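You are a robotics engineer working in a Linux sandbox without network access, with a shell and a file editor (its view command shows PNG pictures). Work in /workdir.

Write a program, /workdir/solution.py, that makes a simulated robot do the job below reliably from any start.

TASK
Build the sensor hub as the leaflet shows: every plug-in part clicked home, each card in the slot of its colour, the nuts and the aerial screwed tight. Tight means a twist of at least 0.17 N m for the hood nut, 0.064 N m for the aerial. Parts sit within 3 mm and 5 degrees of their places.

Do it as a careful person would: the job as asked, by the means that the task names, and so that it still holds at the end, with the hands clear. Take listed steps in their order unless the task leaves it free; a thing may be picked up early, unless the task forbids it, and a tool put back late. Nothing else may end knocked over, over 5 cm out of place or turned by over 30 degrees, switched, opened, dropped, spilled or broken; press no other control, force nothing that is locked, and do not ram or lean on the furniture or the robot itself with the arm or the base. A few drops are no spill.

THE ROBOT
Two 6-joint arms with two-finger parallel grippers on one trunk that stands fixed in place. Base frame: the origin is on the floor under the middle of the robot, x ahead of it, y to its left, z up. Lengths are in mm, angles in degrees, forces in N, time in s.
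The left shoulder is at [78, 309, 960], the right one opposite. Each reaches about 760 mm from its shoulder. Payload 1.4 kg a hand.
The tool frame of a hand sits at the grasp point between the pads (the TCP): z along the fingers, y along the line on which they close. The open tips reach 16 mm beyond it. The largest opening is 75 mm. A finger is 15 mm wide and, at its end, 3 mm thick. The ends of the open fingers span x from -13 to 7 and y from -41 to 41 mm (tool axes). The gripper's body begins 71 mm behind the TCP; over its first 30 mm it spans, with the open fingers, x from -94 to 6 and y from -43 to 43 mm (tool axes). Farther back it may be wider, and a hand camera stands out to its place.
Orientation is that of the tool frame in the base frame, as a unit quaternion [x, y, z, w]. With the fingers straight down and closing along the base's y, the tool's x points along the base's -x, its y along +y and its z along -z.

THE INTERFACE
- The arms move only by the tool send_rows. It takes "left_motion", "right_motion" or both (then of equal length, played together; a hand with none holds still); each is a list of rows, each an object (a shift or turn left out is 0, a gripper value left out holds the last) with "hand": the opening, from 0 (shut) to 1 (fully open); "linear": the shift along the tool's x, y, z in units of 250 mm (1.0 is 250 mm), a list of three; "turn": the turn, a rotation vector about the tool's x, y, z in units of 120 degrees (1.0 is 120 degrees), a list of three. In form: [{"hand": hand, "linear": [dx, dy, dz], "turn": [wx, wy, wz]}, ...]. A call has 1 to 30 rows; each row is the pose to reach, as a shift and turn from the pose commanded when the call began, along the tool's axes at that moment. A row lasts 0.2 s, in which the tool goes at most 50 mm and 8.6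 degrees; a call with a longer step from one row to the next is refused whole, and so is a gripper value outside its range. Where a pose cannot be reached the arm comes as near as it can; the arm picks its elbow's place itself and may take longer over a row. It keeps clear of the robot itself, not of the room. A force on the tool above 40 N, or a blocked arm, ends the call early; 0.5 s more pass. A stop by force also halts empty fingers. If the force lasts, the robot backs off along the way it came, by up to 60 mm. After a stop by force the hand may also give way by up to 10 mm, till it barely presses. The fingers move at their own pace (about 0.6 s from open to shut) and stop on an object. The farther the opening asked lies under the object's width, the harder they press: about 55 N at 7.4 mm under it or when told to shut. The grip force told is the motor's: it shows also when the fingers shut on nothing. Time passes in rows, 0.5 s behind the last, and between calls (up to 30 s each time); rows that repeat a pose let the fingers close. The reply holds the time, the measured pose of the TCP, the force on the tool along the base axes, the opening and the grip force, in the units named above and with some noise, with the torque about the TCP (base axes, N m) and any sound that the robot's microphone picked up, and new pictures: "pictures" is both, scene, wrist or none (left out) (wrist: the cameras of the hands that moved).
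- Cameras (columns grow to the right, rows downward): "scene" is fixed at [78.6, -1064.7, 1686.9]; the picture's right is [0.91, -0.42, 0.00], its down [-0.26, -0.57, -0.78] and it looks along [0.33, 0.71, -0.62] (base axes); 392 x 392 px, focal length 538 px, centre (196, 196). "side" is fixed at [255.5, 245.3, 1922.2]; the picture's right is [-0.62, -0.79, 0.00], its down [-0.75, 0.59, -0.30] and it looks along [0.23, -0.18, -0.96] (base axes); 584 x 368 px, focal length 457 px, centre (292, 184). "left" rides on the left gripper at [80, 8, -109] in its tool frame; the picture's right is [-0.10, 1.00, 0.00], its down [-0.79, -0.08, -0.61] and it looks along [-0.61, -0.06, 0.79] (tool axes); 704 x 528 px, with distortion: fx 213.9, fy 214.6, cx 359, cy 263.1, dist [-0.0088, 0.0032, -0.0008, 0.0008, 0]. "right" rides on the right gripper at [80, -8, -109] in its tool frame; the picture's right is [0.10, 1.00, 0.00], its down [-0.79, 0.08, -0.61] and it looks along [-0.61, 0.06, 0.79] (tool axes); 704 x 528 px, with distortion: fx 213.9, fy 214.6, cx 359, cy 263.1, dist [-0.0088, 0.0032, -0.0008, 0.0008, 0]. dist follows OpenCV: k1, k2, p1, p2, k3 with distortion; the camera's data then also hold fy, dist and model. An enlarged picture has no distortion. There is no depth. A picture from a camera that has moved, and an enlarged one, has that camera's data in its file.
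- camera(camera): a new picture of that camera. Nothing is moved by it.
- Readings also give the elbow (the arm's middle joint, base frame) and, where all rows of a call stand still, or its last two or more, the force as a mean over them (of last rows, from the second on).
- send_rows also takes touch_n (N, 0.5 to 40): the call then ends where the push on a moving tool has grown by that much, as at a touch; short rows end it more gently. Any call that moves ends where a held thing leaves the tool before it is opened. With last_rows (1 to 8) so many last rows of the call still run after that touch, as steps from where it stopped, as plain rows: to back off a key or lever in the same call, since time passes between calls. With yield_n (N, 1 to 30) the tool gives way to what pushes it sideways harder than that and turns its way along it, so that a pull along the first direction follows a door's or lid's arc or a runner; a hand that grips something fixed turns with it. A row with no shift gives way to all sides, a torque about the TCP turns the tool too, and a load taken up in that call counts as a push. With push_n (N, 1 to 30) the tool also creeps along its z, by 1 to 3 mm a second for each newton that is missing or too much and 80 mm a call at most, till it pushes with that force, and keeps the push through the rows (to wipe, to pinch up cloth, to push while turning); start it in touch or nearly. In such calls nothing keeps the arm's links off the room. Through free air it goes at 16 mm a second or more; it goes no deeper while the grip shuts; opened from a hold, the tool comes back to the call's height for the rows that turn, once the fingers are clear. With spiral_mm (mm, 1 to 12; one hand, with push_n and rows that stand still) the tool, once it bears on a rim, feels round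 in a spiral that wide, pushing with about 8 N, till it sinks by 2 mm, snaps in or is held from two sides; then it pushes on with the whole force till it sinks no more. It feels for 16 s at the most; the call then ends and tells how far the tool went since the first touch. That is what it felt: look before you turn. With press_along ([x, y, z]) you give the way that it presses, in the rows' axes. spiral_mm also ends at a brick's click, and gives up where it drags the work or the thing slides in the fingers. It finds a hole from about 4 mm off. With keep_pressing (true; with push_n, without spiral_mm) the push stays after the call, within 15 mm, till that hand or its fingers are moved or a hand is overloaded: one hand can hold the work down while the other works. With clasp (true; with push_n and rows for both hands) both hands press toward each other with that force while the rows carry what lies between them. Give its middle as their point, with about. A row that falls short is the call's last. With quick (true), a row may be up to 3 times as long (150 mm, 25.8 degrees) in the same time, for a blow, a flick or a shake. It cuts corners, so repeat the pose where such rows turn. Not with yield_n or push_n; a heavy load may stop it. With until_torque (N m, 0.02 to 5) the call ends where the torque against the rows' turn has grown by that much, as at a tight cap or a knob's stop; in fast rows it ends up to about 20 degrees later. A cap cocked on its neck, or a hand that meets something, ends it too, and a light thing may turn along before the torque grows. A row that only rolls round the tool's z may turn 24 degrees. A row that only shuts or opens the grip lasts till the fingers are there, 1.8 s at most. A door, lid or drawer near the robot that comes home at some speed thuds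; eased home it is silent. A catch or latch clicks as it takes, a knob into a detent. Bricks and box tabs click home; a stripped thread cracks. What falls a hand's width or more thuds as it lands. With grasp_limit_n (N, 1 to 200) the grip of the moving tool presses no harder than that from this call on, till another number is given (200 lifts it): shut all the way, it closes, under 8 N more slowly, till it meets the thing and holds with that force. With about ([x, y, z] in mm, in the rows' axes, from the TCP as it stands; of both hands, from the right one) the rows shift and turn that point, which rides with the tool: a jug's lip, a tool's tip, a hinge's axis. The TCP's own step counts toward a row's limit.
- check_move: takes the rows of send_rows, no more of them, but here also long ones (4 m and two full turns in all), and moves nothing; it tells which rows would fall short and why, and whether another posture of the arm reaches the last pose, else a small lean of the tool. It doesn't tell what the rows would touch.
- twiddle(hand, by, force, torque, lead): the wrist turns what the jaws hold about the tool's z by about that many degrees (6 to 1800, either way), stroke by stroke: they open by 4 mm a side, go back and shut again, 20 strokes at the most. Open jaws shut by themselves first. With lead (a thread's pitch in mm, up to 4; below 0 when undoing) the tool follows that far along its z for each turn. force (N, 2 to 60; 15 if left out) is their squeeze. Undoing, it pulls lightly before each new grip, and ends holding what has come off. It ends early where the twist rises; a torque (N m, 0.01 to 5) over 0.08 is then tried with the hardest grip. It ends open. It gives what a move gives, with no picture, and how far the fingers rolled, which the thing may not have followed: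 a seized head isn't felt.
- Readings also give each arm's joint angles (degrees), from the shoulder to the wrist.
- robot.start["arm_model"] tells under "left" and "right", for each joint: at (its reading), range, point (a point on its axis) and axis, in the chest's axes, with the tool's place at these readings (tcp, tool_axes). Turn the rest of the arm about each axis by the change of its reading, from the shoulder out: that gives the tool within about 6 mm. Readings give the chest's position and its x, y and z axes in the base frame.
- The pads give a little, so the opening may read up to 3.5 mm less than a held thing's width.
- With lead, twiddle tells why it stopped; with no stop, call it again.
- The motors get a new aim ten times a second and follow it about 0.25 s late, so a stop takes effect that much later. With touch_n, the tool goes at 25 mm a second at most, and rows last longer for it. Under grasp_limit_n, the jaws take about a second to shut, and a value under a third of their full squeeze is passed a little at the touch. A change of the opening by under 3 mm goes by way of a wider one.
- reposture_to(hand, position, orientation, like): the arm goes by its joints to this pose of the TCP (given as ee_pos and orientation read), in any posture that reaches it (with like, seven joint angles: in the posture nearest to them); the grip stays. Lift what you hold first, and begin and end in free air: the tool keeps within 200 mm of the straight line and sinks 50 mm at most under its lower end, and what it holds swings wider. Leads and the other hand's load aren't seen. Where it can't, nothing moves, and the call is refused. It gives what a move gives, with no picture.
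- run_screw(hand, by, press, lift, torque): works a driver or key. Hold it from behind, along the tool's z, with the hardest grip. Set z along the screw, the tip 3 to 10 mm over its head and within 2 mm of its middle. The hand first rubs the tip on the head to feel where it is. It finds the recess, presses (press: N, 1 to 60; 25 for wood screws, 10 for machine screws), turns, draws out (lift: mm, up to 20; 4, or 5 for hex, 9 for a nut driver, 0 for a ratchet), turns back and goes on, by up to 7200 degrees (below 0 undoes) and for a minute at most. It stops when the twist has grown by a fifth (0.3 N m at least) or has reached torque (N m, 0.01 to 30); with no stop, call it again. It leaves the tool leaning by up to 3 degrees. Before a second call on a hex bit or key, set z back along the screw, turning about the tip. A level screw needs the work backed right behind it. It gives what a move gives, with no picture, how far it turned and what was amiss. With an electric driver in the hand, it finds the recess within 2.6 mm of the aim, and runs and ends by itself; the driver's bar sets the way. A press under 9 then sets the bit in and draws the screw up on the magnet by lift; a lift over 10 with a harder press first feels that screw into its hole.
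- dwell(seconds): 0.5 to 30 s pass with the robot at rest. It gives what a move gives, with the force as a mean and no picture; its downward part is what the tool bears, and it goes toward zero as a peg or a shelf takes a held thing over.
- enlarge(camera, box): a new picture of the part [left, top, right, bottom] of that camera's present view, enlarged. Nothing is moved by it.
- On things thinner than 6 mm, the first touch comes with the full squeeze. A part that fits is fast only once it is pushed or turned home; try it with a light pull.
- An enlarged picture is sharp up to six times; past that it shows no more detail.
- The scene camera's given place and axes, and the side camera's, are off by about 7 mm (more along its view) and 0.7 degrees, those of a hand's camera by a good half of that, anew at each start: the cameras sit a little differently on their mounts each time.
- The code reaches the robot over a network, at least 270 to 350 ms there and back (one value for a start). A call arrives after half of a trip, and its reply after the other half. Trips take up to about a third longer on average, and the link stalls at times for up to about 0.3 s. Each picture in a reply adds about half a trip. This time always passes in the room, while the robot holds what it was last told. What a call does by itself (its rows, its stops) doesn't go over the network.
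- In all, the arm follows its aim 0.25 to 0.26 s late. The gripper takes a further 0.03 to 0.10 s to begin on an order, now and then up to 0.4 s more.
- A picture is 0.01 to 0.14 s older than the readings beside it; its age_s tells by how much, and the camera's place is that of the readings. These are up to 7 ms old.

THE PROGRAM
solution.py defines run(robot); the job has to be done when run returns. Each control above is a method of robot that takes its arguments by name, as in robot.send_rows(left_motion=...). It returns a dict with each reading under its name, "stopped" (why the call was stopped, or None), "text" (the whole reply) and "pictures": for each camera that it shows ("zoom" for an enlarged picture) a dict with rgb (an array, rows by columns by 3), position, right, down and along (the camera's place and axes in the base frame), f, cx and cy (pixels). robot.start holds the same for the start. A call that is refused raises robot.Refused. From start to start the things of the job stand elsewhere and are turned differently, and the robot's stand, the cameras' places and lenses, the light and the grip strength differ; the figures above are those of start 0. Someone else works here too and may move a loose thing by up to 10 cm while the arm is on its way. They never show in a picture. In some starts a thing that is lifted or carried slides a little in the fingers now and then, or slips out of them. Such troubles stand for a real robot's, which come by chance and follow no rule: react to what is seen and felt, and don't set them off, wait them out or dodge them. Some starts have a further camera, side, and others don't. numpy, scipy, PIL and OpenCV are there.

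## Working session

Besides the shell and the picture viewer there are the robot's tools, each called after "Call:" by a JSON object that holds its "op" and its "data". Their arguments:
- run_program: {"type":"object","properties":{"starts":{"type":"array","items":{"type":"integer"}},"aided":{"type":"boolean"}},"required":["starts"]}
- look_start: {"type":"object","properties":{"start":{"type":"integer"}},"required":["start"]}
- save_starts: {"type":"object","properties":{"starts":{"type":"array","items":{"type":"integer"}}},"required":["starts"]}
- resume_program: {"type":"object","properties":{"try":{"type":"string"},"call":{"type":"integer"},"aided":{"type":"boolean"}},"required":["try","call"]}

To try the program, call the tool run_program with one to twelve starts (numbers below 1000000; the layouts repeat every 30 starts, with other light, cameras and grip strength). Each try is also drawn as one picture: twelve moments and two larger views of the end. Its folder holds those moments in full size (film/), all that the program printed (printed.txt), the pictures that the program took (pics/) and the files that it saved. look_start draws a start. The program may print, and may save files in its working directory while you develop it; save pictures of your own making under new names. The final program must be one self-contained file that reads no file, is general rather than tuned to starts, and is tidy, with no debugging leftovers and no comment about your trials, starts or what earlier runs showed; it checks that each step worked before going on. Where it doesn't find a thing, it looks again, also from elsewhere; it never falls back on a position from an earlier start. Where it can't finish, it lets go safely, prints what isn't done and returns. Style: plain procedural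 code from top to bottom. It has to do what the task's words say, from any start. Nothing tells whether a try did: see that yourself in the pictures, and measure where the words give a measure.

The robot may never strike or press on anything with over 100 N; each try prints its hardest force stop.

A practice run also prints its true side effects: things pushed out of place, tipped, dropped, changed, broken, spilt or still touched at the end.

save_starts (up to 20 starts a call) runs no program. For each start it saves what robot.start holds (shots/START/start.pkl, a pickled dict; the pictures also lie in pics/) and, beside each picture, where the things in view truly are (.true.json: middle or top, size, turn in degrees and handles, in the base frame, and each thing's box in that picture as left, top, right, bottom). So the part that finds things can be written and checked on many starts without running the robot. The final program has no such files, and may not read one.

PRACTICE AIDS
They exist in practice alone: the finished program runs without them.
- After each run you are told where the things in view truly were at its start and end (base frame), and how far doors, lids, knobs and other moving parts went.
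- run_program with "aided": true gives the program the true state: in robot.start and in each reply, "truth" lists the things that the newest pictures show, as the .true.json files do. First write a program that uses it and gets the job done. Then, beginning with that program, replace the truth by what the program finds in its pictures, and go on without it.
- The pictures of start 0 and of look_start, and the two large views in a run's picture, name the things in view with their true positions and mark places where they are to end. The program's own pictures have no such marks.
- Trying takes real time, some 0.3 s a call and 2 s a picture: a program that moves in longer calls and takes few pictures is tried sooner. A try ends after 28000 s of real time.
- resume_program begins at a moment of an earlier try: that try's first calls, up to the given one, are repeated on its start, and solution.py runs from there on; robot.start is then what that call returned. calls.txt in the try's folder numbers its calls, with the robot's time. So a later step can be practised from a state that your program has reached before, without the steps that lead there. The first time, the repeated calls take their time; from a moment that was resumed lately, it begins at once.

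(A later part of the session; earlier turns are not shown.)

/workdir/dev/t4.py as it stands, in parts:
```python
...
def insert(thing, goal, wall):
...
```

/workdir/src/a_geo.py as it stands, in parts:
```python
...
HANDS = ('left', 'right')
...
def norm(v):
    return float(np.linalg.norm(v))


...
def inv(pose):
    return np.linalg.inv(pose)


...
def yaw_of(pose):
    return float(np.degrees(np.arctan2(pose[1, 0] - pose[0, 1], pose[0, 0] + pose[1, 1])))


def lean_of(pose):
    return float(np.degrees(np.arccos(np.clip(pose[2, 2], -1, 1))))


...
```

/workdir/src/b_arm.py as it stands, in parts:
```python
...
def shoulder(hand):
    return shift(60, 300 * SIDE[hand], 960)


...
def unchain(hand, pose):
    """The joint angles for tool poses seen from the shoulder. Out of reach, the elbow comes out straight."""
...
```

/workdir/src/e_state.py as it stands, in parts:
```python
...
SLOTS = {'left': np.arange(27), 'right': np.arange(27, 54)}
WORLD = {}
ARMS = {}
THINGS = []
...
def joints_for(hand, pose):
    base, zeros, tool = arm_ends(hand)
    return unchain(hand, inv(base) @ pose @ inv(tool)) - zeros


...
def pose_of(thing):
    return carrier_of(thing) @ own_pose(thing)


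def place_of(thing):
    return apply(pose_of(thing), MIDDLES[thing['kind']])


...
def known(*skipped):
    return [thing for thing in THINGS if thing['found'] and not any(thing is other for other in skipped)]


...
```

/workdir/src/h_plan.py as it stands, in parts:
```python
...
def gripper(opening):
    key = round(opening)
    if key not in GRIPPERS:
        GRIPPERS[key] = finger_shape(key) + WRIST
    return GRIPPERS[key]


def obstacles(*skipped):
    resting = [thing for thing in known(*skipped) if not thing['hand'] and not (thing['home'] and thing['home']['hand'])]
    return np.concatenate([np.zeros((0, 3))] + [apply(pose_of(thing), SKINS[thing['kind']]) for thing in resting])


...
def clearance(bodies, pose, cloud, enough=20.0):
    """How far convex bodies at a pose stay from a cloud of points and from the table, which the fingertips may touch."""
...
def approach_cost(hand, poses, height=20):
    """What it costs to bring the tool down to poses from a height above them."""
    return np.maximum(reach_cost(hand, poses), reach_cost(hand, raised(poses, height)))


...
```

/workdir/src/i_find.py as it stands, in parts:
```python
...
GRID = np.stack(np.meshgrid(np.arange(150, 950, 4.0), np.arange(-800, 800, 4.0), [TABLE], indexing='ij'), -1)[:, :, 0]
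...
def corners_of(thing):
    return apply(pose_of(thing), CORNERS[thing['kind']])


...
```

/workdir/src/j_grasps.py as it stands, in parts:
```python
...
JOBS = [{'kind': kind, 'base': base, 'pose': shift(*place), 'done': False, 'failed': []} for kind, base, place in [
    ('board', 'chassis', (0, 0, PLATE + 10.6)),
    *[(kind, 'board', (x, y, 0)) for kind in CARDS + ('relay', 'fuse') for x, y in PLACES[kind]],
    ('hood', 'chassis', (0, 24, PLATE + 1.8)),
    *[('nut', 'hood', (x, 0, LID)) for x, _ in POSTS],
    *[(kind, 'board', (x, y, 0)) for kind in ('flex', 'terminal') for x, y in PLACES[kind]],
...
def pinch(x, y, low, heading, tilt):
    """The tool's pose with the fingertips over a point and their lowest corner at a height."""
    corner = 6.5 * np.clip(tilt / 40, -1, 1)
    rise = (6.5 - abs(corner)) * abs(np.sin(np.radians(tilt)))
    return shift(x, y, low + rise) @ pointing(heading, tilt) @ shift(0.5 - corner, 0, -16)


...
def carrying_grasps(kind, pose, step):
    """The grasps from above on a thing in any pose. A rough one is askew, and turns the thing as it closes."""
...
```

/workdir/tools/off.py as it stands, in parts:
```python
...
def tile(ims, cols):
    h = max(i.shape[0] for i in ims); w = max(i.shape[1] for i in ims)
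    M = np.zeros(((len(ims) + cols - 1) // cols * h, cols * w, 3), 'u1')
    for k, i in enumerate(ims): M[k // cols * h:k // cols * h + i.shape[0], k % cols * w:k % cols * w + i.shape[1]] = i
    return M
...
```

```bash
cd /workdir; ls /tmp/mk/*.pkl; cat > ana/inf.py <<'EOF'
import sys,time; sys.path.insert(0,'/workdir/tools'); from off import *
exec(src(*sorted(f[9:] for f in glob.glob('/workdir/src/[a-y]_*.py'))))
def load(f):
    w,a,t,done,i,j=pickle.load(open(f,'rb')); WORLD.clear(); WORLD.update(w); ARMS.update(a); THINGS[:]=t
    for jb,d in zip(JOBS,done): jb['done']=d
    return THINGS[i],JOBS[j]
if __name__=='__main__':
  for f in sys.argv[1:]:
    th,job=load(f); k=th['kind']; P=pose_of(th); print(f[12:-4],place_of(th).round(),round(yaw_of(P)),'near:',[(o['kind'],*place_of(o)[:2].round().astype(int).tolist()) for o in known(th) if norm(place_of(o)-place_of(th))<200 and not o['home']])
    car=carrying_grasps(k,P,15); cloud=obstacles(); rows=[]
    for e in car:
        T=P@e['pose']
        for h in HANDS:
            c=approach_cost(h,T)
            if c<np.inf: rows.append((round(180-lean_of(T)),round(float(c),1),h[0],e['use'][0],round(e['width']),round(clearance(gripper(e['width']+7),T,cloud[:0]),1),round(clearance(gripper(e['width']+7),T,cloud),1)))
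    for r in sorted(rows)[:6]: print('   ',*r)
EOF
export OMP_NUM_THREADS=1 OPENBLAS_NUM_THREADS=1; python3 ana/inf.py /tmp/mk/inf_*.pkl
```

```text
/tmp/mk/inf_168_terminal.pkl
/tmp/mk/inf_169_flex.pkl
/tmp/mk/inf_181_yellow.pkl
/tmp/mk/inf_183_board.pkl
/tmp/mk/inf_190_blue.pkl
/tmp/mk/inf_249_board.pkl
/tmp/mk/inf_249_flex.pkl
/tmp/mk/inf_249_terminal.pkl
/tmp/mk/inf_73_flex.pkl
/tmp/mk/inf_74_board.pkl
168_terminal [696. -14. 749.] -177 near: []
    56 1.1 r r 19 -4.1 -4.1
    56 1.3 r r 23 -4.1 -4.1
    56 4.7 l r 23 -4.1 -4.1
    56 6.4 r c 14 -4.1 -4.1
    61 0.1 r r 19 -16.4 -16.4
    61 0.1 r r 23 -16.4 -16.4
169_flex [ 586. -212.  759.] -90 near: [('chassis', 468, -200)]
    0 3.0 r r 18 6.0 -5.2
    0 3.5 r r 22 6.0 -7.0
    12 0.3 r r 18 6.0 -19.9
    12 0.4 r r 22 6.0 -19.9
    20 0.0 r c 24 6.0 -14.2
    20 0.0 r r 26 6.0 -13.3
181_yellow [257. 517. 763.] 79 near: [('relay', 293, 331), ('terminal', 410, 428)]
    0 0.0 l c 13 13.5 3.1
    0 0.0 l r 21 13.5 4.3
    0 0.0 l r 27 13.5 3.7
    0 0.1 l r 21 13.5 3.5
    0 0.1 l r 28 13.5 4.4
    0 0.2 l r 31 13.5 -0.6
183_board [755. 381. 768.] 15 near: []
    56 0.7 l c 40 11.5 2.6
    56 0.7 l r 44 11.5 -1.1
    56 5.1 l r 45 11.5 -1.8
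    56 5.5 l r 45 11.5 2.2
    61 0.1 l c 40 -0.8 -2.7
    61 0.1 l r 44 -0.8 -5.0
190_blue [671.  -4. 742.] -3 near: [('flex', 636, -71)]
    56 1.1 l r 33 -6.5 -6.5
    56 1.1 r r 34 -6.5 -6.5
    56 1.2 l r 34 -6.5 -6.5
    56 2.1 r r 34 -6.5 -6.5
    56 3.9 r r 31 -6.5 -6.5
    56 6.0 l r 31 -6.5 -6.5
249_board [715. 511. 764.] 62 near: [('blue', 530, 547), ('relay', 668, 318), ('flex', 554, 396)]
    51 1.4 l r 44 20.0 1.2
    51 2.8 l r 46 20.0 2.1
    51 3.7 l r 39 20.0 3.6
    56 0.1 l r 44 8.3 1.2
    56 0.2 l r 39 8.3 4.1
    56 0.2 l r 46 8.3 -1.6
249_flex [724.  -6. 759.] -62 near: [('terminal', 746, -121)]
    61 2.6 r c 24 -22.4 -22.4
    61 4.5 r r 26 -22.4 -22.4
    67 0.2 r c 24 -36.9 -36.9
    67 0.5 r r 26 -36.9 -36.9
    67 1.5 r r 26 -36.9 -36.9
    67 4.4 l r 22 -36.9 -36.9
249_terminal [ 746. -121.  749.] -178 near: []
    56 1.2 r r 19 -4.1 -4.1
    56 2.4 r c 14 -4.1 -4.1
    56 4.2 r r 23 -4.1 -4.1
    61 0.1 r r 19 -16.4 -16.4
    61 0.2 r c 14 -16.4 -16.4
    61 0.4 r r 23 -16.4 -16.4
73_flex [704. -92. 759.] -157 near: []
    56 0.5 r c 12 -10.1 -10.1
    56 0.7 r r 18 -10.1 -10.1
    56 2.8 r r 18 -10.1 -10.1
    56 6.4 r r 22 -10.1 -10.1
    61 0.1 r c 12 -22.4 -22.4
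    61 0.1 r r 18 -22.4 -22.4
74_board [705. 553. 764.] -165 near: []
    56 0.7 l c 40 6.4 0.3
    56 1.0 l r 45 6.4 -1.2
    56 3.9 l r 44 6.4 -2.7
    61 0.1 l c 40 -5.9 -5.9
    61 0.1 l r 45 -5.9 -8.3
    61 0.3 l r 44 -5.9 -6.0
```

```bash
cd /workdir; export OMP_NUM_THREADS=1 OPENBLAS_NUM_THREADS=1; cat > /tmp/a.py <<'EOF'
__name__='x'; exec(open('/workdir/ana/inf.py').read())
th,job=load('/tmp/mk/inf_73_flex.pkl'); p=place_of(th)
for t in (44,48,51,56):
    T=pinch(*p[:2],747,18,t); print(t,T[:3,3].round(),joints_for('right',T).round(1),unchain('right',inv(shoulder('right'))@T).round(1),clearance(gripper(30),T,np.zeros((0,3))))
print(WORLD['state'][SLOTS['right']].round(1)); print(WORLD['state'][SLOTS['left']].round(1))
st=pickle.load(open('/workdir/shots/13/start.pkl','rb')); print([ (j['at'],j['range']) for j in (st['arm_model']['right']['joints'] if 'joints' in st['arm_model']['right'] else st['arm_model']['right'])] if 1 else 0)
EOF
python3 /tmp/a.py
```

```text
44 [698. -94. 763.] [17.8 89.1 14.4 37.5 89.1 -2.1] [17.9 85.3 21.9 28.7 89.9 -0.1] 10.0
48 [697. -94. 762.] [17.8 90.2 14.4 32.4 89.1 -2.1] [17.9 76.4 42.6 13.  89.9 -0.1] 10.0
51 [696. -95. 762.] [17.8 82.1 32.8 19.1 89.1 -2. ] [17.9 73.4 50.9  4.7 89.9 -0.1] 6.282106484354699
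56 [695. -95. 761.] [17.8 76.1 48.8  4.1 89.1 -2. ] [17.9 70.4 60.9 -7.3 89.9 -0.1] -6.102162148171601
[-16.1  -1.3  -3.8  -0.5  -0.1  -0.1  -0.   -0.3  -0.6  -4.2   0.3   2.2   3.6  -1.2  -2.9   0.   -0.   -0.    0.   -0.   -0.    4.9  -2.5   1.   -0.6   0.    0.5]
[ 8.9 -0.6 -4.4  0.1 -0.4  0.8 -0.1  0.1  0.1  2.3 -2.7  1.5  1.2 -0.1 -2.2 -0.  -0.  -0.   0.  -0.  -0.  -0.1 -0.5  5.5 -0.2  0.1  0.1]Traceback (most recent call last):
  File "/tmp/a.py", line 6, in <module>
    st=pickle.load(open('/workdir/shots/13/start.pkl','rb')); print([ (j['at'],j['range']) for j in (st['arm_model']['right']['joints'] if 'joints' in st['arm_model']['right'] else st['arm_model']['right'])] if 1 else 0)
                                                                       ~^^^^^^
TypeError: string indices must be integers, not 'str'
```

```bash
cd /workdir; python3 - <<'EOF'
import json,glob,numpy as np,pickle
for s in range(20):
    L=[]
    for f in glob.glob(f'/workdir/shots/{s}/pics/*.true.json'):
        d=json.load(open(f))
        for t in (d if isinstance(d,list) else d.get('things',d.get('truth'))):
            if not any(o['name']==t['name'] and o['centre']==t['centre'] for o in L): L.append(t)
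    out=[]
    for t in L:
        p=t['centre']; r=np.hypot(p[0]-60,abs(p[1])-300)
        if r>640: out.append(f"{t['name'].split()[0]}({p[0]:.0f},{p[1]:.0f},{p[2]:.0f}|t{t['tilt']}|r{r:.0f})")
    print(s,len(L),*out)
st=pickle.load(open('/workdir/shots/13/start.pkl','rb')); print(str(st['arm_model']['right'])[:900])
EOF
```

```text
0 16 main(715,348,763|t4|r657) relay(702,121,753|t0|r666) flex(756,-259,759|t0|r697)
1 16
2 16 hub(731,-290,780|t0|r671)
3 16 main(738,378,764|t5|r682)
4 16
5 16 relay(687,92,753|t0|r661) flex(724,-245,759|t0|r666) flex(682,-74,759|t0|r662)
6 16 blue(699,368,744|t81|r643) fuse(657,-60,749|t0|r643)
7 16
8 16
9 16 main(715,516,764|t6|r690) fuse(741,179,749|t0|r692) flex(727,0,759|t0|r731)
10 16 blue(671,-2,744|t81|r680)
11 16
12 16 red(739,313,744|t81|r679)
13 16 hub(688,-460,780|t0|r648) fuse(658,-40,749|t0|r652) flex(702,-89,759|t0|r676)
14 16 main(704,548,764|t5|r690) flex(721,-97,759|t0|r691)
15 16
16 16
17 16 relay(643,-19,753|t0|r647)
18 16 main(739,433,761|t4|r692) fuse(695,58,749|t0|r680) fuse(699,130,749|t0|r661) terminal(702,-12,749|t0|r704)
19 16 hub(774,-458,780|t0|r731) fuse(734,-291,749|t0|r674)
{'at': [8.47, 3.57, 0.0, 91.8, 85.98, 89.27, 8.29], 'range': [[-148.0, 173.0], [-88.0, 118.0], [0.0, 0.0], [2.0, 175.0], [-88.0, 88.0], [2.0, 178.0], [-118.0, 118.0]], 'point': [[60.0, -300.0, -40.9], [79.8, -297.0, 0.0], [79.8, -297.0, 0.0], [96.0, -294.6, 263.5], [342.9, -257.8, 300.3], [380.2, -252.3, 225.4], [340.2, -257.8, 191.0]], 'axis': [[0.0, 0.0, 1.0], [-0.1474, 0.9891, 0.0], [0.0, 0.0, 0.0], [-0.1474, 0.9891, 0.0], [-0.1474, 0.9891, 0.0], [-0.9888, -0.1473, 0.0236], [-0.0252, 0.0092, -0.9996]], 'slides': [False, False, False, False, False, False, False], 'tcp': [293.0, -256.7, 61.2], 'tool_axes': [[-0.9997, -0.0032, 0.0252],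 [-0.0029, 1.0, 0.0092], [-0.0252, 0.0092, -0.9996]]}
```

```bash
cd /workdir; grep -n "GRID\|def cells_of\|def footprints\|def distance_from\|def map_table\|RAISED" src/i_find.py | head -20; sed -n '/^def map_table/,/^def [a-z_]*(/p' src/i_find.py; cat ana/maps.py | head -30; cat tools/off.py
```

```text
13:RAISED = {'board': 5, 'aerial': 3}
19:GRID = np.stack(np.meshgrid(np.arange(150, 950, 4.0), np.arange(-800, 800, 4.0), [TABLE], indexing='ij'), -1)[:, :, 0]
48:    spots = pixels_of(picture, GRID[55:150:2, 90:330:2])
100:        rest = shift(0, 0, RAISED.get(kind, 0)) @ rest
176:    level = middle[2] + TABLE + RAISED.get(kind, 0) - apply(pose, CORNERS[kind])[:, 2].min()
294:def cells_of(points):
295:    cells = np.rint((points[..., :2] - GRID[0, 0, :2]) / 4).astype(int)
296:    return np.clip(cells[..., 0], 0, GRID.shape[0] - 1), np.clip(cells[..., 1], 0, GRID.shape[1] - 1)
299:def footprints(outlines):
301:    mask = np.zeros(GRID.shape[:2], np.uint8)
307:def distance_from(mask):
311:def map_table(pictures):
313:    bare, busy = np.zeros((2,) + GRID.shape[:2])
315:        colours, pixels = hues(picture), pixels_of(picture, GRID)
328:    parts = distance_from(footprints(corners_of(thing) for thing in known() if thing['kind'] not in RAISED))
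334:        if thing['kind'] in RAISED:
def map_table(pictures):
    """Finds the cells of the grid where the bench would be bare, were all parts taken away."""
    bare, busy = np.zeros((2,) + GRID.shape[:2])
    for picture in pictures:
        colours, pixels = hues(picture), pixels_of(picture, GRID)
        light = cv2.GaussianBlur(np.log(colours[..., 2] + 0.05), (0, 0), 0.8)
        edges = cv2.morphologyEx(light, cv2.MORPH_GRADIENT, np.ones((3, 3), np.uint8))
        odd = cv2.dilate(((edges > 0.09) | (colours[..., 1] > 0.15) | (colours[..., 2] < 0.5)).astype(np.uint8), np.ones((3, 3), np.uint8))
        hidden = np.zeros(odd.shape, np.uint8)
        for shape, pose in scenery(picture):
            for body in shape:
                corners = apply(pose, body['points'])
                if corners[:, 2].min() > 5:
                    cv2.fillConvexPoly(hidden, cv2.convexHull(project(picture, corners).astype(np.int32)), 1)
        seen = in_frame(picture, pixels) & (sample(cv2.dilate(hidden, np.ones((19, 19), np.uint8)), pixels) == 0)
        bare += seen & (sample(odd, pixels) == 0)
        busy += seen & (sample(odd, pixels) > 0)
    parts = distance_from(footprints(corners_of(thing) for thing in known() if thing['kind'] not in RAISED))
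    hub = distance_from(footprints(corners_of(thing) for thing in known() if thing['kind'] in ('chassis', 'hood')))
    free = (bare > 1.5 * busy) | ((parts < 35) & (busy == 0)) | (hub < 10)
    _, labels, sizes, _ = cv2.connectedComponentsWithStats((~free).astype(np.uint8))
    free |= (sizes[labels, cv2.CC_STAT_AREA] < 70) & (parts < 45)
    for thing in known():
        if thing['kind'] in RAISED:
            free &= distance_from(footprints([corners_of(thing)])) > (12 if thing['kind'] == 'board' else 28)
    labels = cv2.connectedComponents((distance_from(~free) > 6).astype(np.uint8), connectivity=4)[1]
    WORLD['bench'] = distance_from(labels == np.bincount(labels[(hub < 100) & (labels > 0)]).argmax()) < 6
__name__='x'; exec(open('/workdir/ana/find2.py').read())
ims=[]
for run in sys.argv[1:]:
    run=run.replace('_','_start'); start_replay(run); w,a,t,_=pickle.load(open(f'/workdir/runs/{run}/ck_replay.pkl','rb')); WORLD.update(w,kept=[]); THINGS[:]=t
    for h in HANDS: ARMS[h].update(q=joints_for(h,PARKED[h]),width=75)
    map_table(wides()); pickle.dump(({k:v for k,v in WORLD.items() if k!='robot'},ARMS,THINGS,0),open(f'/workdir/runs/{run}/ck_replay.pkl','wb'))
    im=np.repeat((WORLD['bench']*200).astype('u1')[...,None],3,2)
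    for t in known(): cv2.polylines(im,[cv2.convexHull(((corners_of(t)[:,:2]-GRID[0,0,:2])/4)[:,::-1].astype('i4'))],True,(255,0,0))
    im=cv2.resize(im[::-1,::-1][20:],None,fx=1.25,fy=1.25); cv2.putText(im,run,(3,14),0,.45,(255,255,0),1); ims.append(im)
out('a',tile(ims,3))
import numpy as np, cv2, pickle, sys, json, glob
from scipy.spatial.transform import Rotation as Rot
np.set_printoptions(precision=2, suppress=True, linewidth=200)
def load(name):
    d = pickle.load(open(name + '.pkl', 'rb')); d['rgb'] = cv2.imread(name + '.png' if glob.glob(name+'.png') else name+'.jpg')[..., ::-1].copy(); return d
def Kof(d): return np.array([[d['f'], 0, d['cx']], [0, d.get('fy', d['f']), d['cy']], [0, 0, 1.]])
def pnp(d, P, U):
    ok, r, t = cv2.solvePnP(np.array(P, float), np.array(U, float), Kof(d), None, flags=cv2.SOLVEPNP_SQPNP)
    r, t = cv2.solvePnPRefineLM(np.array(P, float), np.array(U, float), Kof(d), None, r, t)
    R = cv2.Rodrigues(r)[0]; t = t.ravel()
    q = (np.array(P) @ R.T + t) @ Kof(d).T
    print('pnp res', np.abs(q[:, :2] / q[:, 2:] - U).max())
    return R, t
def rect(d, R, t, xr, yr, s, z=0, grid=10, gain=1.0):
    X, Y = np.meshgrid(np.arange(xr[0], xr[1], 1 / s), np.arange(yr[1], yr[0], -1 / s))
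    q = (np.stack([X, Y, 0 * X + z], -1) @ R.T + t) @ Kof(d).T
    im = cv2.remap(d['rgb'], (q[..., 0] / q[..., 2]).astype('f4'), (q[..., 1] / q[..., 2]).astype('f4'), cv2.INTER_CUBIC)
    im = (255 * (im / 255.) ** (1 / gain)).astype('u1')
    if grid:
        for x in range(int(np.ceil(xr[0] / grid)) * grid, int(xr[1]), grid):
            cv2.putText(im, str(x), (int((x - xr[0]) * s) - 8, 10), 0, 0.35, (255, 0, 255), 1)
            for y in range(int(np.ceil(yr[0] / grid)) * grid, int(yr[1]), grid):
                cv2.drawMarker(im, (int(round((x - xr[0]) * s)), int(round((yr[1] - y) * s))), (255, 0, 255), cv2.MARKER_CROSS, 5)
        for y in range(int(np.ceil(yr[0] / grid)) * grid, int(yr[1]), grid):
            cv2.putText(im, str(y), (0, int((yr[1] - y) * s) + 4), 0, 0.35, (255, 0, 255), 1)
    return im
def out(name, im): cv2.imwrite('/workdir/v/' + name + '.png', np.ascontiguousarray(im[..., ::-1]))
def tile(ims, cols):
    h = max(i.shape[0] for i in ims); w = max(i.shape[1] for i in ims)
    M = np.zeros(((len(ims) + cols - 1) // cols * h, cols * w, 3), 'u1')
    for k, i in enumerate(ims): M[k // cols * h:k // cols * h + i.shape[0], k % cols * w:k % cols * w + i.shape[1]] = i
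    return M
def src(*names):
    return '\n'.join(open('/workdir/' + n).read() for n in names)
def overlay(G, d, shape, pose, others=(), gain=1.4, k=1):
    im = (255 * (d['rgb'] / 255.) ** (1 / gain)).astype('u1')
    im = cv2.resize(im, None, fx=k, fy=k, interpolation=cv2.INTER_CUBIC) if k != 1 else im.copy()
    p, n, c = G['outline'](d, shape, pose, others, 4)
    for u in G['project'](d, G['apply'](pose, p)) * k:
        cv2.circle(im, (int(u[0]), int(u[1])), 0 if k == 1 else 1, (255, 0, 255), -1)
    return im
def campose(d):
    T = np.eye(4); M = np.stack([d['right'], d['down'], d['along']], 1); T[:3, :3] = Rot.from_matrix(M).as_matrix(); T[:3, 3] = d['position']; return T
def calibrate(G, make, P, views, free, rounds=3, slack=(20, 20, 20, 5, 5, 5), others=None, hold=None):
    """views: list of [pic, pose]; refines P[free]"""
    for it in range(rounds):
        m = make(P); data = []
        for i, v in enumerate(views):
            v[1], sh, _, _ = G['fit'](v[0], m, v[1], np.diag(np.square(hold or slack)), v[2] if len(v) > 2 else (), 12 if it == 0 else 6)
            data.append(G['fit'].last)
            if it == rounds - 1: print('share %.2f' % sh, end=' ')
        def pts(m, idt):
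            ident, off = idt
            return np.array([m[int(i)]['points'][int(a)] * (1 - u) + m[int(i)]['points'][int(b)] * u for i, a, b, u in ident]) + off
        def res(m, poses): return [((G['project'](v[0], G['apply'](T, pts(m, dd[4]))) - dd[2]) * dd[1]).sum(1) for v, T, dd in zip(views, poses, data)]
        poses = [v[1] for v in views]; r0 = np.concatenate(res(m, poses)); w = np.concatenate([dd[3] for dd in data])
        J = [(np.concatenate(res(make({**P, k: P[k] + .01}), poses)) - r0) / .01 for k in free]
        base = [pts(m, dd[4]) for dd in data]; ofs = np.cumsum([0] + [len(b) for b in base])
        for i, (v, dd) in enumerate(zip(views, data)):
            for e in np.eye(6):
                col = np.zeros(len(r0)); col[ofs[i]:ofs[i + 1]] = (((G['project'](v[0], G['apply'](v[1] @ G['from_twist'](.01 * e), base[i])) - dd[2]) * dd[1]).sum(1) - r0[ofs[i]:ofs[i + 1]]) / .01; J.append(col)
        J = np.array(J).T; pri = np.r_[np.ones(len(free)) * .5, np.tile(1 / np.square(hold or slack), len(views))]
        H = (J.T * w) @ J + np.diag(pri); x = -np.linalg.solve(H, (J.T * w) @ r0)
        for k, dx in zip(free, x): P[k] += dx
        for i, v in enumerate(views): v[1] = v[1] @ G['from_twist'](x[len(free) + 6 * i:][:6])
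    sd = np.sqrt(np.diag(np.linalg.inv(H)))
    print(); print(', '.join(f'{k}={P[k]:.2f}' + ('?' if s > .25 else '') for k, s in zip(free, sd)))

def logged(G, run, kind, least=.6):
    """views [picture, pose, others] of the logged fits of a kind"""
    V = []
    for folder in sorted(glob.glob(f'/workdir/runs/{run}*')):
      for n in sorted(glob.glob(folder + '/p[0-9]*.pkl')):
        for f in pickle.load(open(n, 'rb'))['fits']:
            if f['kind'] == kind and f['share'] > least:
                d = load(n[:-4]); d['name'] = n[14:-4]
                V.append([d, f['pose'], [(G['SHAPES'][a] if a else G['finger_shape'](d['width']), T) for a, T, l in f['others'] if a or l == 9]])
    return V
HEAD = src('src/a_geo.py', 'src/b_arm.py', 'src/c_models.py', 'src/d_vision.py')
import os
if os.path.exists('/workdir/v/a.png'): os.remove('/workdir/v/a.png')
```

```bash
cd /workdir; export OMP_NUM_THREADS=1 OPENBLAS_NUM_THREADS=1; cat > /tmp/a.py <<'EOF'
__name__='x'; exec(open('/workdir/ana/inf.py').read())
ims=[]
for f in sys.argv[1:]:
    th,job=load(f'/tmp/mk/inf_{f}.pkl')
    im=np.repeat((WORLD['bench']*200).astype('u1')[...,None],3,2); im=cv2.resize(im,None,fx=2,fy=2,interpolation=0)
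    for t in known(): cv2.polylines(im,[cv2.convexHull(((corners_of(t)[:,:2]-GRID[0,0,:2])/2)[:,::-1].astype('i4'))],True,(255,0,0))
    for y in (-300,300): cv2.circle(im,((y+800)//2,-45),345,(0,0,255)); cv2.circle(im,((y+800)//2,-45),240,(0,128,0))
    im=np.ascontiguousarray(im[::-1,::-1][30:,30:-30]); cv2.putText(im,f,(3,14),0,.45,(255,255,0),1); ims.append(im)
out('a',tile(ims,2))
EOF
python3 /tmp/a.py 183_board 249_board 74_board 181_yellow
```

```text
(no output)
```

View /workdir/v/a.png

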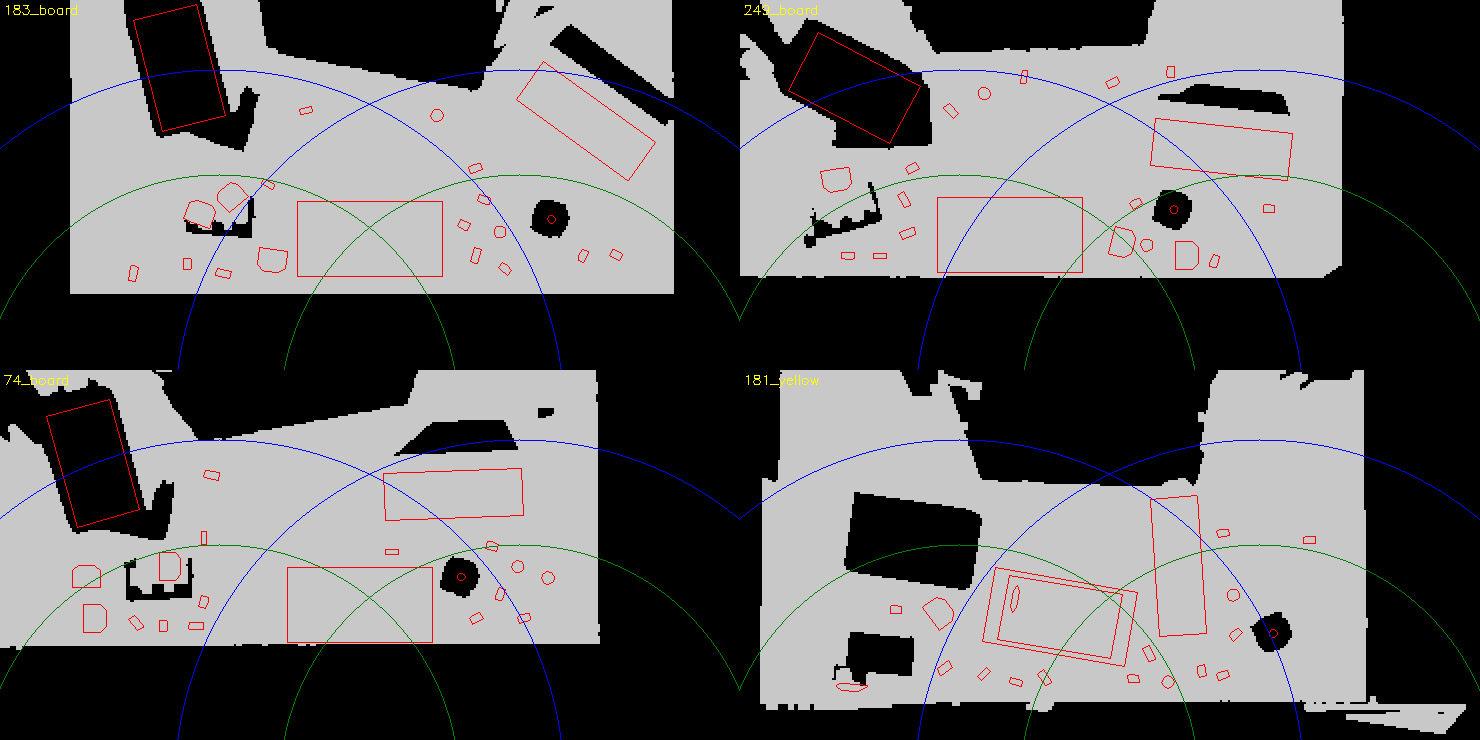

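```bash
cd /workdir; sed -n 1,135p src/i_find.py; ls shots/3/pics; python3 - <<'EOF'
import cv2,numpy as np
a=cv2.imread('/workdir/shots/3/pics/000_left.png'); b=cv2.imread('/workdir/shots/14/pics/000_left.png')
f=lambda a:cv2.resize(a[60:330,150:560],None,fx=1.7,fy=1.7)
cv2.imwrite('/workdir/v/a.png',np.hstack([f(a),f(b)]))
EOF
```

```text
# ---------------------------------------------------------------- finding the things

# Per material: the range of hue (degrees), of saturation, and of brightness against the table's.
LOOKS = {'pcb': (135, 175, 0.3, 1, 0.1, 3), 'hood': (195, 235, 0.3, 1, 0.1, 3), 'gold': (33, 58, 0.45, 1, 0.35, 3),
         'blue': (200, 235, 0.4, 1, 0.25, 3), 'yellow': (33, 62, 0.27, 1, 0.45, 3), 'red': (-18, 10, 0.25, 1, 0.25, 3),
         'orange': (11, 36, 0.45, 1, 0.35, 3), 'purple': (-105, -60, 0.25, 1, 0.2, 3), 'green': (100, 148, 0.28, 1, 0.25, 3),
         'cream': (25, 70, 0.11, 0.45, 0.55, 3), 'black': (-180, 360, 0, 0.45, 0, 0.6)}
MAIN = {'board': 'pcb', 'hood': 'hood', 'relay': 'orange', 'fuse': 'purple', 'terminal': 'green', 'flex': 'cream',
        'aerial': 'black', 'nut': 'black', **{colour: colour for colour in CARDS}}
BIG = ('chassis', 'board', 'hood')
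RAISED = {'board': 5, 'aerial': 3}
WIDE = (152, 0, 566, 310.5)
SURVEY = [(480, 50, 960, -15, 24), (330, 50, 975, -20, 2), (350, 260, 975, -5, -2), (530, 270, 960, -5, 22),
          (500, 470, 960, 10, 20), (350, 490, 975, 15, 1)]
SECOND_SURVEY = [(430, -40, 980, -50, 15), (300, 130, 960, 30, -10), (330, 400, 960, -40, -5), (560, 130, 920, 10, 35),
                 (580, 380, 920, -25, 35), (330, 600, 960, -10, 0)]
GRID = np.stack(np.meshgrid(np.arange(150, 950, 4.0), np.arange(-800, 800, 4.0), [TABLE], indexing='ij'), -1)[:, :, 0]


def resting_poses(kind):
    """The ways in which a thing can rest on the table, upright first."""
    turns = [turn(0, 0, 0)]
    if kind in CARDS:
        turns += [turn(0, side * angle, 0) for angle in (81, 62, 40, 100, 135) for side in (-1, 1)] + [turn(180, 0, 0)]
    elif kind in ('nut', 'aerial'):
        turns += [turn(0, 90, 0)]
    elif kind in SOCKETS:
        turns += [turn(0, 90, 0), turn(0, -90, 0), turn(-90, 0, 0), turn(90, 0, 0), turn(180, 0, 0)]
    return [shift(0, 0, TABLE - apply(pose, CORNERS[kind])[:, 2].min()) @ pose @ shift(*-MIDDLES[kind][:2], 0) for pose in turns]


def on_level(picture, pixels, height, view=None):
    """Where the rays through the pixels meet a level plane."""
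    camera = camera_pose(picture['hand'], picture['q']) if view is None else inv(view)
    ray = rays(picture, pixels) @ camera[:3, :3].T
    return camera[:3, 3] + ray * (height - camera[2, 3]) / np.minimum(ray[..., 2:], -0.05)


def pixels_of(picture, points):
    return project(picture, apply(inv(camera_pose(picture['hand'], picture['q'])), points))


def hues(picture):
    """Hue, saturation and brightness, with the table's colour taken as a grey of brightness 1."""
    image = cv2.GaussianBlur(np.asarray(picture['rgb'], np.float32), (0, 0), 0.8)
    spots = pixels_of(picture, GRID[55:150:2, 90:330:2])
    inside = in_frame(picture, spots)
    table = np.median(sample(image, spots)[inside] if inside.sum() > 20 else image.reshape(-1, 3), 0)
    return cv2.cvtColor(image / table.astype(np.float32), cv2.COLOR_RGB2HSV)


def blobs(colours, material):
    """The convex hulls of the patches that have a material's colour."""
    low, high, pale, deep, dark, light = LOOKS[material]
    hue, saturation, brightness = np.moveaxis(colours, -1, 0)
    mask = ((hue - low) % 360 < high - low) & (saturation >= pale) & (saturation <= deep) & (brightness > dark) & (brightness < light)
    mask = cv2.morphologyEx(mask.astype(np.uint8), cv2.MORPH_OPEN, np.ones((2, 2), np.uint8))
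    mask = cv2.morphologyEx(mask, cv2.MORPH_CLOSE, np.ones((3, 3), np.uint8))
    return [cv2.convexHull(c).astype(np.float32)[:, 0] for c in cv2.findContours(mask, cv2.RETR_EXTERNAL, cv2.CHAIN_APPROX_SIMPLE)[0]
            if cv2.contourArea(c) > 12]


def centroid(polygon):
    moments = cv2.moments(polygon)
    return vec(moments['m10'], moments['m01']) / max(moments['m00'], 1e-6)


def stands_free(colours, hull):
    """Whether mostly bare table lies round a patch."""
    middle = centroid(hull)
    ring = np.concatenate([np.linspace(a, b, int(norm(a - b) / 2) + 1) for a, b in zip(hull, np.roll(hull, 1, 0))])
    _, saturation, brightness = sample(colours, (ring + 6 * unit(ring - middle))[None])[0].T
    return ((saturation < 0.1) & (brightness > 0.6)).mean() > 0.4


def covering(picture, view, points, pose, hull):
    """Shifts a pose on its level till its points' outline lies on a patch. Gives how well they overlap, and the pose."""
    height, width = picture['rgb'].shape[:2]
    border, area = np.float32([(0, 0), (width, 0), (width, height), (0, height)]), cv2.contourArea(hull)
    middle = apply(pose, points.mean(0))
    target = on_level(picture, centroid(hull), middle[2], view)
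    pose = shift(*target - middle) @ pose
    for _ in range(3):
        drawn = cv2.convexHull(project(picture, apply(view @ pose, points)).astype(np.float32))
        shown, part = cv2.intersectConvexConvex(drawn, border)
        if shown < 0.6 * cv2.contourArea(drawn) or not 0.3 < shown / area < 3:
            return -1 * (not 0.15 < shown / area < 6), pose
        pose = shift(*target - on_level(picture, centroid(part), middle[2], view)) @ pose
    common = cv2.intersectConvexConvex(part, hull)[0]
    return common / (area + shown - common), pose


def silhouette_poses(picture, kind, hull):
    """The resting poses in which a thing's main colour best covers a patch."""
    points = np.concatenate([body['points'] for body in SHAPES[kind] if MATERIALS[body['material']] == MAIN[kind]])
    view, options = inv(camera_pose(picture['hand'], picture['q'])), []
    for number, rest in enumerate(resting_poses(kind)):
        rest = shift(0, 0, RAISED.get(kind, 0)) @ rest
        if covering(picture, view, points, rest, hull)[0] >= 0:
            yaws = range(0, 1 if kind in ('nut', 'aerial') and number == 0 else 360, 12)
            ranked = [covering(picture, view, points, turn(0, 0, yaw) @ rest, hull) for yaw in yaws]
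            peaks = maximum_filter1d([overlap for overlap, _ in ranked], 5, mode='wrap')
            options += [(overlap + 0.15 * (number == 0 and kind not in CARDS), overlap, pose)
                        for (overlap, pose), peak in zip(ranked, peaks) if overlap == peak > 0.55]
    options = [option[1:] for option in sorted(options, key=lambda option: -option[0])[:12]]
    if kind in CARDS:
        for step in (12, 12, 8, 8, 4, 4):
            tips = [shift(*MIDDLES[kind]) @ turn(*step * way) @ shift(*-MIDDLES[kind]) for way in np.vstack([np.eye(3), -np.eye(3)])]
            options = [max([option] + [covering(picture, view, points, option[1] @ tip, hull) for tip in tips], key=first) for option in options]
    return [pose for _, pose in options]


def standoff_poses(picture, colours):
    """The chassis's poses that put most of its brass standoffs on brass-coloured spots."""
    spots = np.array([on_level(picture, centroid(hull), TABLE + PLATE + 5)[:2] @ (1, 1j) for hull in blobs(colours, 'gold')
                      if cv2.contourArea(hull) < 500])
    pattern, options = np.array(STANDOFFS) @ (1, 1j), []
    for (a, b), (c, d) in itertools.product(itertools.combinations(spots, 2), itertools.permutations(pattern, 2)):
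        if abs(c - d) > 100 and abs(abs(a - b) / abs(c - d) - 1) < 0.12:
            rate = (b - a) / (d - c)
            misses = np.abs((a + rate * (pattern - c))[:, None] - spots).min(1)
            middle = a - rate * c
            options.append((np.clip(misses, 0, 12).sum(), upright(middle.real, middle.imag, TABLE, np.degrees(np.angle(rate)))))
    best = [pose for miss, pose in sorted(options, key=first)[:1] if miss < 42]
    return best + [pose @ turn(0, 0, 180) for pose in best]


def slot_poses(picture, colours):
    """The board's poses that put its blue, yellow and red slots on a row of patches of these colours."""
    spots = [[on_level(picture, centroid(hull), TABLE + 14)[:2] @ (1, 1j) for hull in blobs(colours, colour)
              if cv2.contourArea(hull) > 200] for colour in CARDS]
    rows = [(abs(abs(red - blue) - 56) + abs(blue + red - 2 * yellow), (blue + yellow + red) / 3, red - blue)
            for blue, yellow, red in itertools.product(*spots)]
000_left.json
000_left.png
000_left.true.json
000_right.json
000_right.png
000_right.true.json
000_scene.json
000_scene.png
000_scene.true.json
000_side.json
000_side.png
000_side.true.json
```

View /workdir/v/a.png

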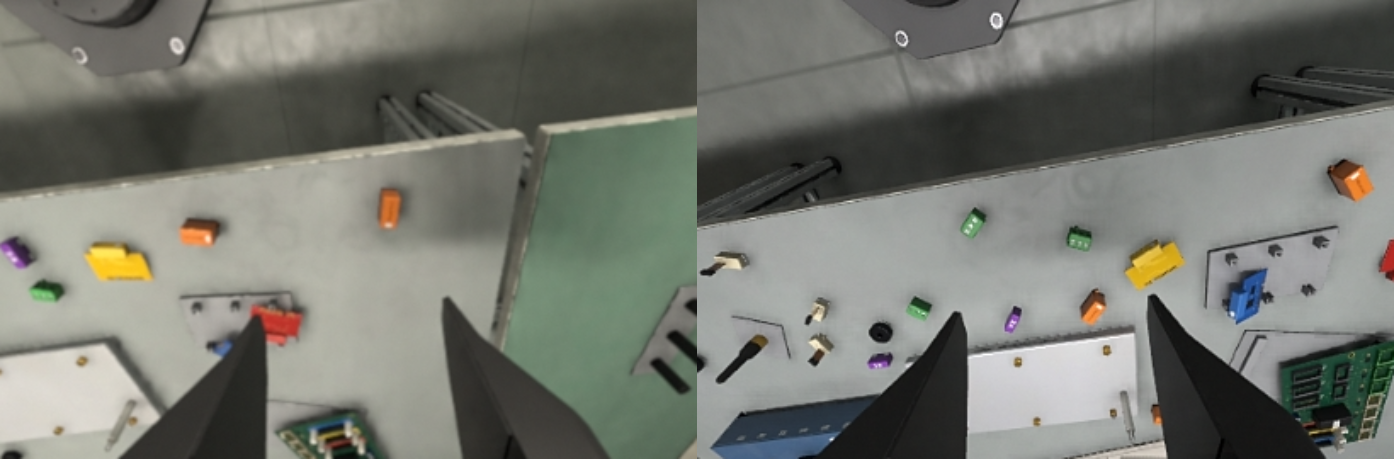

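```bash
cd /workdir; python3 - <<'EOF'
import json,glob,numpy as np,pickle
for s in range(20):
    L=[]
    for f in glob.glob(f'/workdir/shots/{s}/pics/*.true.json'):
        d=json.load(open(f))
        for t in (d if isinstance(d,list) else d.get('things',d.get('truth'))):
            if not any(o['name']==t['name'] and o['centre']==t['centre'] for o in L): L.append(t)
    print(s,*[f"{t['name'][0]}{t['tilt']}/{t['centre'][2]-740:.0f}" for t in L if 'card' in t['name']],'|',*[f"{t['name'].split()[-1]}{t['tilt']}/{t['centre'][2]-740:.0f}" for t in L if 'card' not in t['name'] and t['tilt']>1],end='   ')
EOF
sed -n 135,293p src/i_find.py
```

```text
0 b81/4 y81/4 r81/4 | board4/23   1 b81/4 y94/8 r81/4 |   2 b72/7 y81/4 r2/30 |   3 b95/15 y81/4 r90/17 | board5/24   4 b81/4 y81/4 r81/4 |   5 b94/8 y81/4 r81/4 | board4/22   6 b81/4 y131/19 r81/4 |   7 b81/4 y81/4 r98/10 | board6/22   8 b94/7 y81/4 r81/4 |   9 b74/8 y81/4 r81/4 | board6/24   10 b81/4 y65/10 r95/9 | board8/22   11 b81/4 y81/4 r81/4 |   12 b81/4 y81/4 r81/4 |   13 b69/9 y73/10 r81/4 | board6/20   14 b60/20 y81/4 r81/4 | board5/24   15 b81/4 y81/4 r97/13 | board4/23   16 b81/4 y81/4 r90/12 |   17 b88/18 y81/4 r81/4 | board4/23   18 b81/4 y6/30 r75/8 | board4/21   19 b81/4 y81/4 r81/4 |               for blue, yellow, red in itertools.product(*spots)]
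    return [upright(middle.real, middle.imag, TABLE + 12, np.degrees(np.angle(way)) + extra) @ inv(shift(*PLACES['yellow'][0], 0))
            for miss, middle, way in sorted(rows, key=first)[:1] if miss < 25 for extra in (0, -8, 8)]


def looseness(kind):
    """How far a thing that rests somewhere may be from one of its resting poses."""
    return vec(10, 10, 4, 10, 10, 10) if kind in CARDS + ('board',) else vec(10, 10, 2, 2, 2, 10) if kind == 'aerial' \
        else vec(10, 10, 0.4, 0.3, 0.3, 10)


def best_match(picture, thing, poses):
    """Fits a thing to a picture from each of the poses. Gives the best fit's score, its pose as seen, and where it began."""
    kind, others, fits = thing['kind'], scenery(picture, thing), [(0, None, None)]
    camera, rates = linearised(lambda: camera_pose(picture['hand'], picture['q']), SLOTS[picture['hand']])
    doubt = np.sqrt(np.diag(rates @ WORLD['spread'] @ rates.T))
    slack = np.hypot(looseness(kind), vec(0, 0, 3 + doubt[:3].max(), *[1.5 + doubt[3:].max()] * 2, 0))
    for pose in poses:
        axes, guess = np.kron(np.eye(2), pose[:3, :3]), inv(camera) @ pose
        search = (20 if kind in BIG else 8) * picture['f'] / guess[2, 3]
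        seen, share, _, _ = fit(picture, SHAPES[kind], guess, axes.T @ np.diag(slack ** 2) @ axes, others, search)
        fits.append((support(picture, SHAPES[kind], seen, others) * (share > 0.6), seen, pose))
    return max(fits, key=first)


def recognise(picture, thing, poses):
    """Adopts the best of the fits from these poses, if it is a good one. A plug or nut is tried standing first."""
    kind = thing['kind']
    standing = [pose for pose in poses if lean_of(pose) < 1 or kind in CARDS]
    score, seen, rest = best_match(picture, thing, standing)
    if score < 12 and len(standing) < len(poses) and 'bench' in WORLD:
        lying = best_match(picture, thing, [pose for pose in poses if lean_of(pose) >= 1])
        score, seen, rest = lying if lying[0] > 1.5 * max(score, 10) else (score, seen, rest)
    if score < 8:
        return False
    if thing['found']:
        return register(picture, thing, 0.6, 40, seen)
    pose = camera_pose(picture['hand'], picture['q']) @ seen
    middle = apply(pose, MIDDLES[kind])
    if kind not in CARDS + ('board',):
        pose = upright(*middle, yaw_of(pose @ inv(rest))) @ shift(*-apply(rest, MIDDLES[kind])) @ rest
    level = middle[2] + TABLE + RAISED.get(kind, 0) - apply(pose, CORNERS[kind])[:, 2].min()
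    pose = shift(*on_level(picture, pixels_of(picture, middle), level) - middle) @ pose
    if any(norm(apply(pose, MIDDLES[kind]) - place_of(other)) < 20 for other in things_of(kind) if other['found']):
        return False
    set_pose(thing, pose, looseness(kind) * (3, 3, 1, 1, 1, 1))
    thing['found'] = register(picture, thing, 0.6, 30, seen)
    return thing['found']


def corners_of(thing):
    return apply(pose_of(thing), CORNERS[thing['kind']])


def big_poses(picture, colours, kind):
    if kind == 'chassis':
        return standoff_poses(picture, colours)
    hulls = sorted(blobs(colours, MAIN[kind]), key=cv2.contourArea)[-2:]
    return slot_poses(picture, colours) * (kind == 'board') + [pose for hull in hulls for pose in silhouette_poses(picture, kind, hull)[:4]]


def shows_bare(picture, colours, thing):
    """Whether a picture shows nothing but bare table where a thing should be."""
    pixels = pixels_of(picture, place_of(thing) + 7 * np.array(list(itertools.product((-1, 0, 1), repeat=3))))
    _, saturation, brightness = sample(colours, pixels[None])[0].T
    return (in_frame(picture, pixels) & (saturation < 0.08) & (np.abs(brightness - 1) < 0.25)).all()


def discover(hand):
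    """Looks over what the hand's camera sees, and takes a closer look at whatever may be a missing thing."""
    picture = enlarged(hand, WIDE)
    colours = hues(picture)
    for thing in sorted(things_of(*BIG), key=lambda thing: not thing['found']):
        if not thing['found'] or (in_frame(picture, pixels_of(picture, corners_of(thing))).mean() > 0.7
                                  and not register(picture, thing, 0.65, 30) and not thing['hand']):
            recognise(picture, thing, big_poses(picture, colours, thing['kind']))
    if the('chassis')['found']:
        WORLD.setdefault('back', place_of(the('chassis'))[0] + 240)
    for thing in known():
        if thing['kind'] not in BIG and not thing['home'] and not thing['hand'] and shows_bare(picture, colours, thing):
            lose(thing)
    for kind in [kind for kind in MAIN if kind not in BIG]:
        for hull in blobs(colours, MAIN[kind]):
            missing = [thing for thing in things_of(kind) if not thing['found']]
            place = on_level(picture, centroid(hull), TABLE + (6 if kind in CARDS + ('flex',) else MIDDLES[kind][2]))
            if (missing and place[0] < WORLD.get('back', 750) and in_frame(picture, hull).all() and stands_free(colours, hull)
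                    and all(norm((place_of(other) - place)[:2]) > 14 for other in known() if other['kind'] not in BIG)
                    and np.isinf(cast(picture, scenery(picture), centroid(hull)[None])[0][0])
                    and (poses := silhouette_poses(picture, kind, hull))
                    and not recognise(snap(hand, apply(poses[0], CORNERS[kind]), 15), missing[0], poses)):
                WORLD['suspects'].append((kind, place))
    return picture


def confirm(hand, thing):
    """Takes a close look at a loose thing, to see that it is still there and which way round. Else it counts as lost."""
    picture, pose, middle = snap(hand, corners_of(thing), 18), pose_of(thing), shift(*MIDDLES[thing['kind']])
    score, seen, _ = best_match(picture, thing, [pose])
    if thing['kind'] not in SYMMETRY:
        rival, turned, other = best_match(picture, thing, [pose @ middle @ turn(0, 0, 180) @ inv(middle)])
        if rival > max(1.05 * score + 2, 8):
            set_pose(thing, other, looseness(thing['kind']))
            score, seen = rival, turned
    if score > 5 and not register(picture, thing, 0.55, 25, seen):
        loosen(thing, looseness(thing['kind']))
        score *= register(picture, thing, 0.55, 40, seen)
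    if score <= 5:
        lose(thing)
    return thing['found']


def lose(thing):
    WORLD['suspects'].append((thing['kind'], place_of(thing)))
    if thing['hand']:
        ARMS[thing['hand']]['held'] = None
    thing.update(found=False, hand=None, home=None)


def survey(done, views=SURVEY):
    """Looks over the bench from one place after another, until done() holds. Gives the pictures."""
    pictures = []
    for hand, side in SIDE.items():
        for number, (x, y, z, yaw, tilt) in enumerate(views):
            if ARMS[hand]['held'] is None and not done():
                travel(hand, shift(x, side * y, z) @ pointing(side * yaw, tilt), 25 if number == 2 else 75)
                if number in (1, 2):
                    find_fingers(hand)
                pictures.append(discover(hand))
    return pictures


def look_round(kinds, done):
    """Looks from two sides at the places where things of these kinds were last seen or may have been glimpsed."""
    suspects, visited = [place for kind, place in WORLD['suspects'][::-1] if kind in kinds], []
    WORLD['suspects'] = [suspect for suspect in WORLD['suspects'] if suspect[0] not in kinds]
    for place in suspects:
        if len(visited) < 4 and all(norm((place - other)[:2]) > 60 for other in visited):
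            visited.append(place)
            hand = 'left' if place[1] > 0 else 'right'
            outward = np.degrees(np.arctan2(*(place - shoulder(hand)[:3, 3])[1::-1]))
            for aside in (-35, 35):
                pose = None if done() or ARMS[hand]['held'] else viewpoint(hand, vec(*place[:2], TABLE), 290, 25, outward + aside)
                if pose is not None:
                    travel(hand, pose, 75)
                    discover(hand)


def search(kind):
    """Looks for a loose thing of a kind, from more and more places. Tells whether one is known then."""
    def done():
        return any(thing['found'] and not thing['home'] for thing in things_of(kind))
    for views in ([], SURVEY, SECOND_SURVEY):
        survey(done, views)
        look_round([kind], done)
    return done()


# ---------------------------------------------------------------- room on the bench
```

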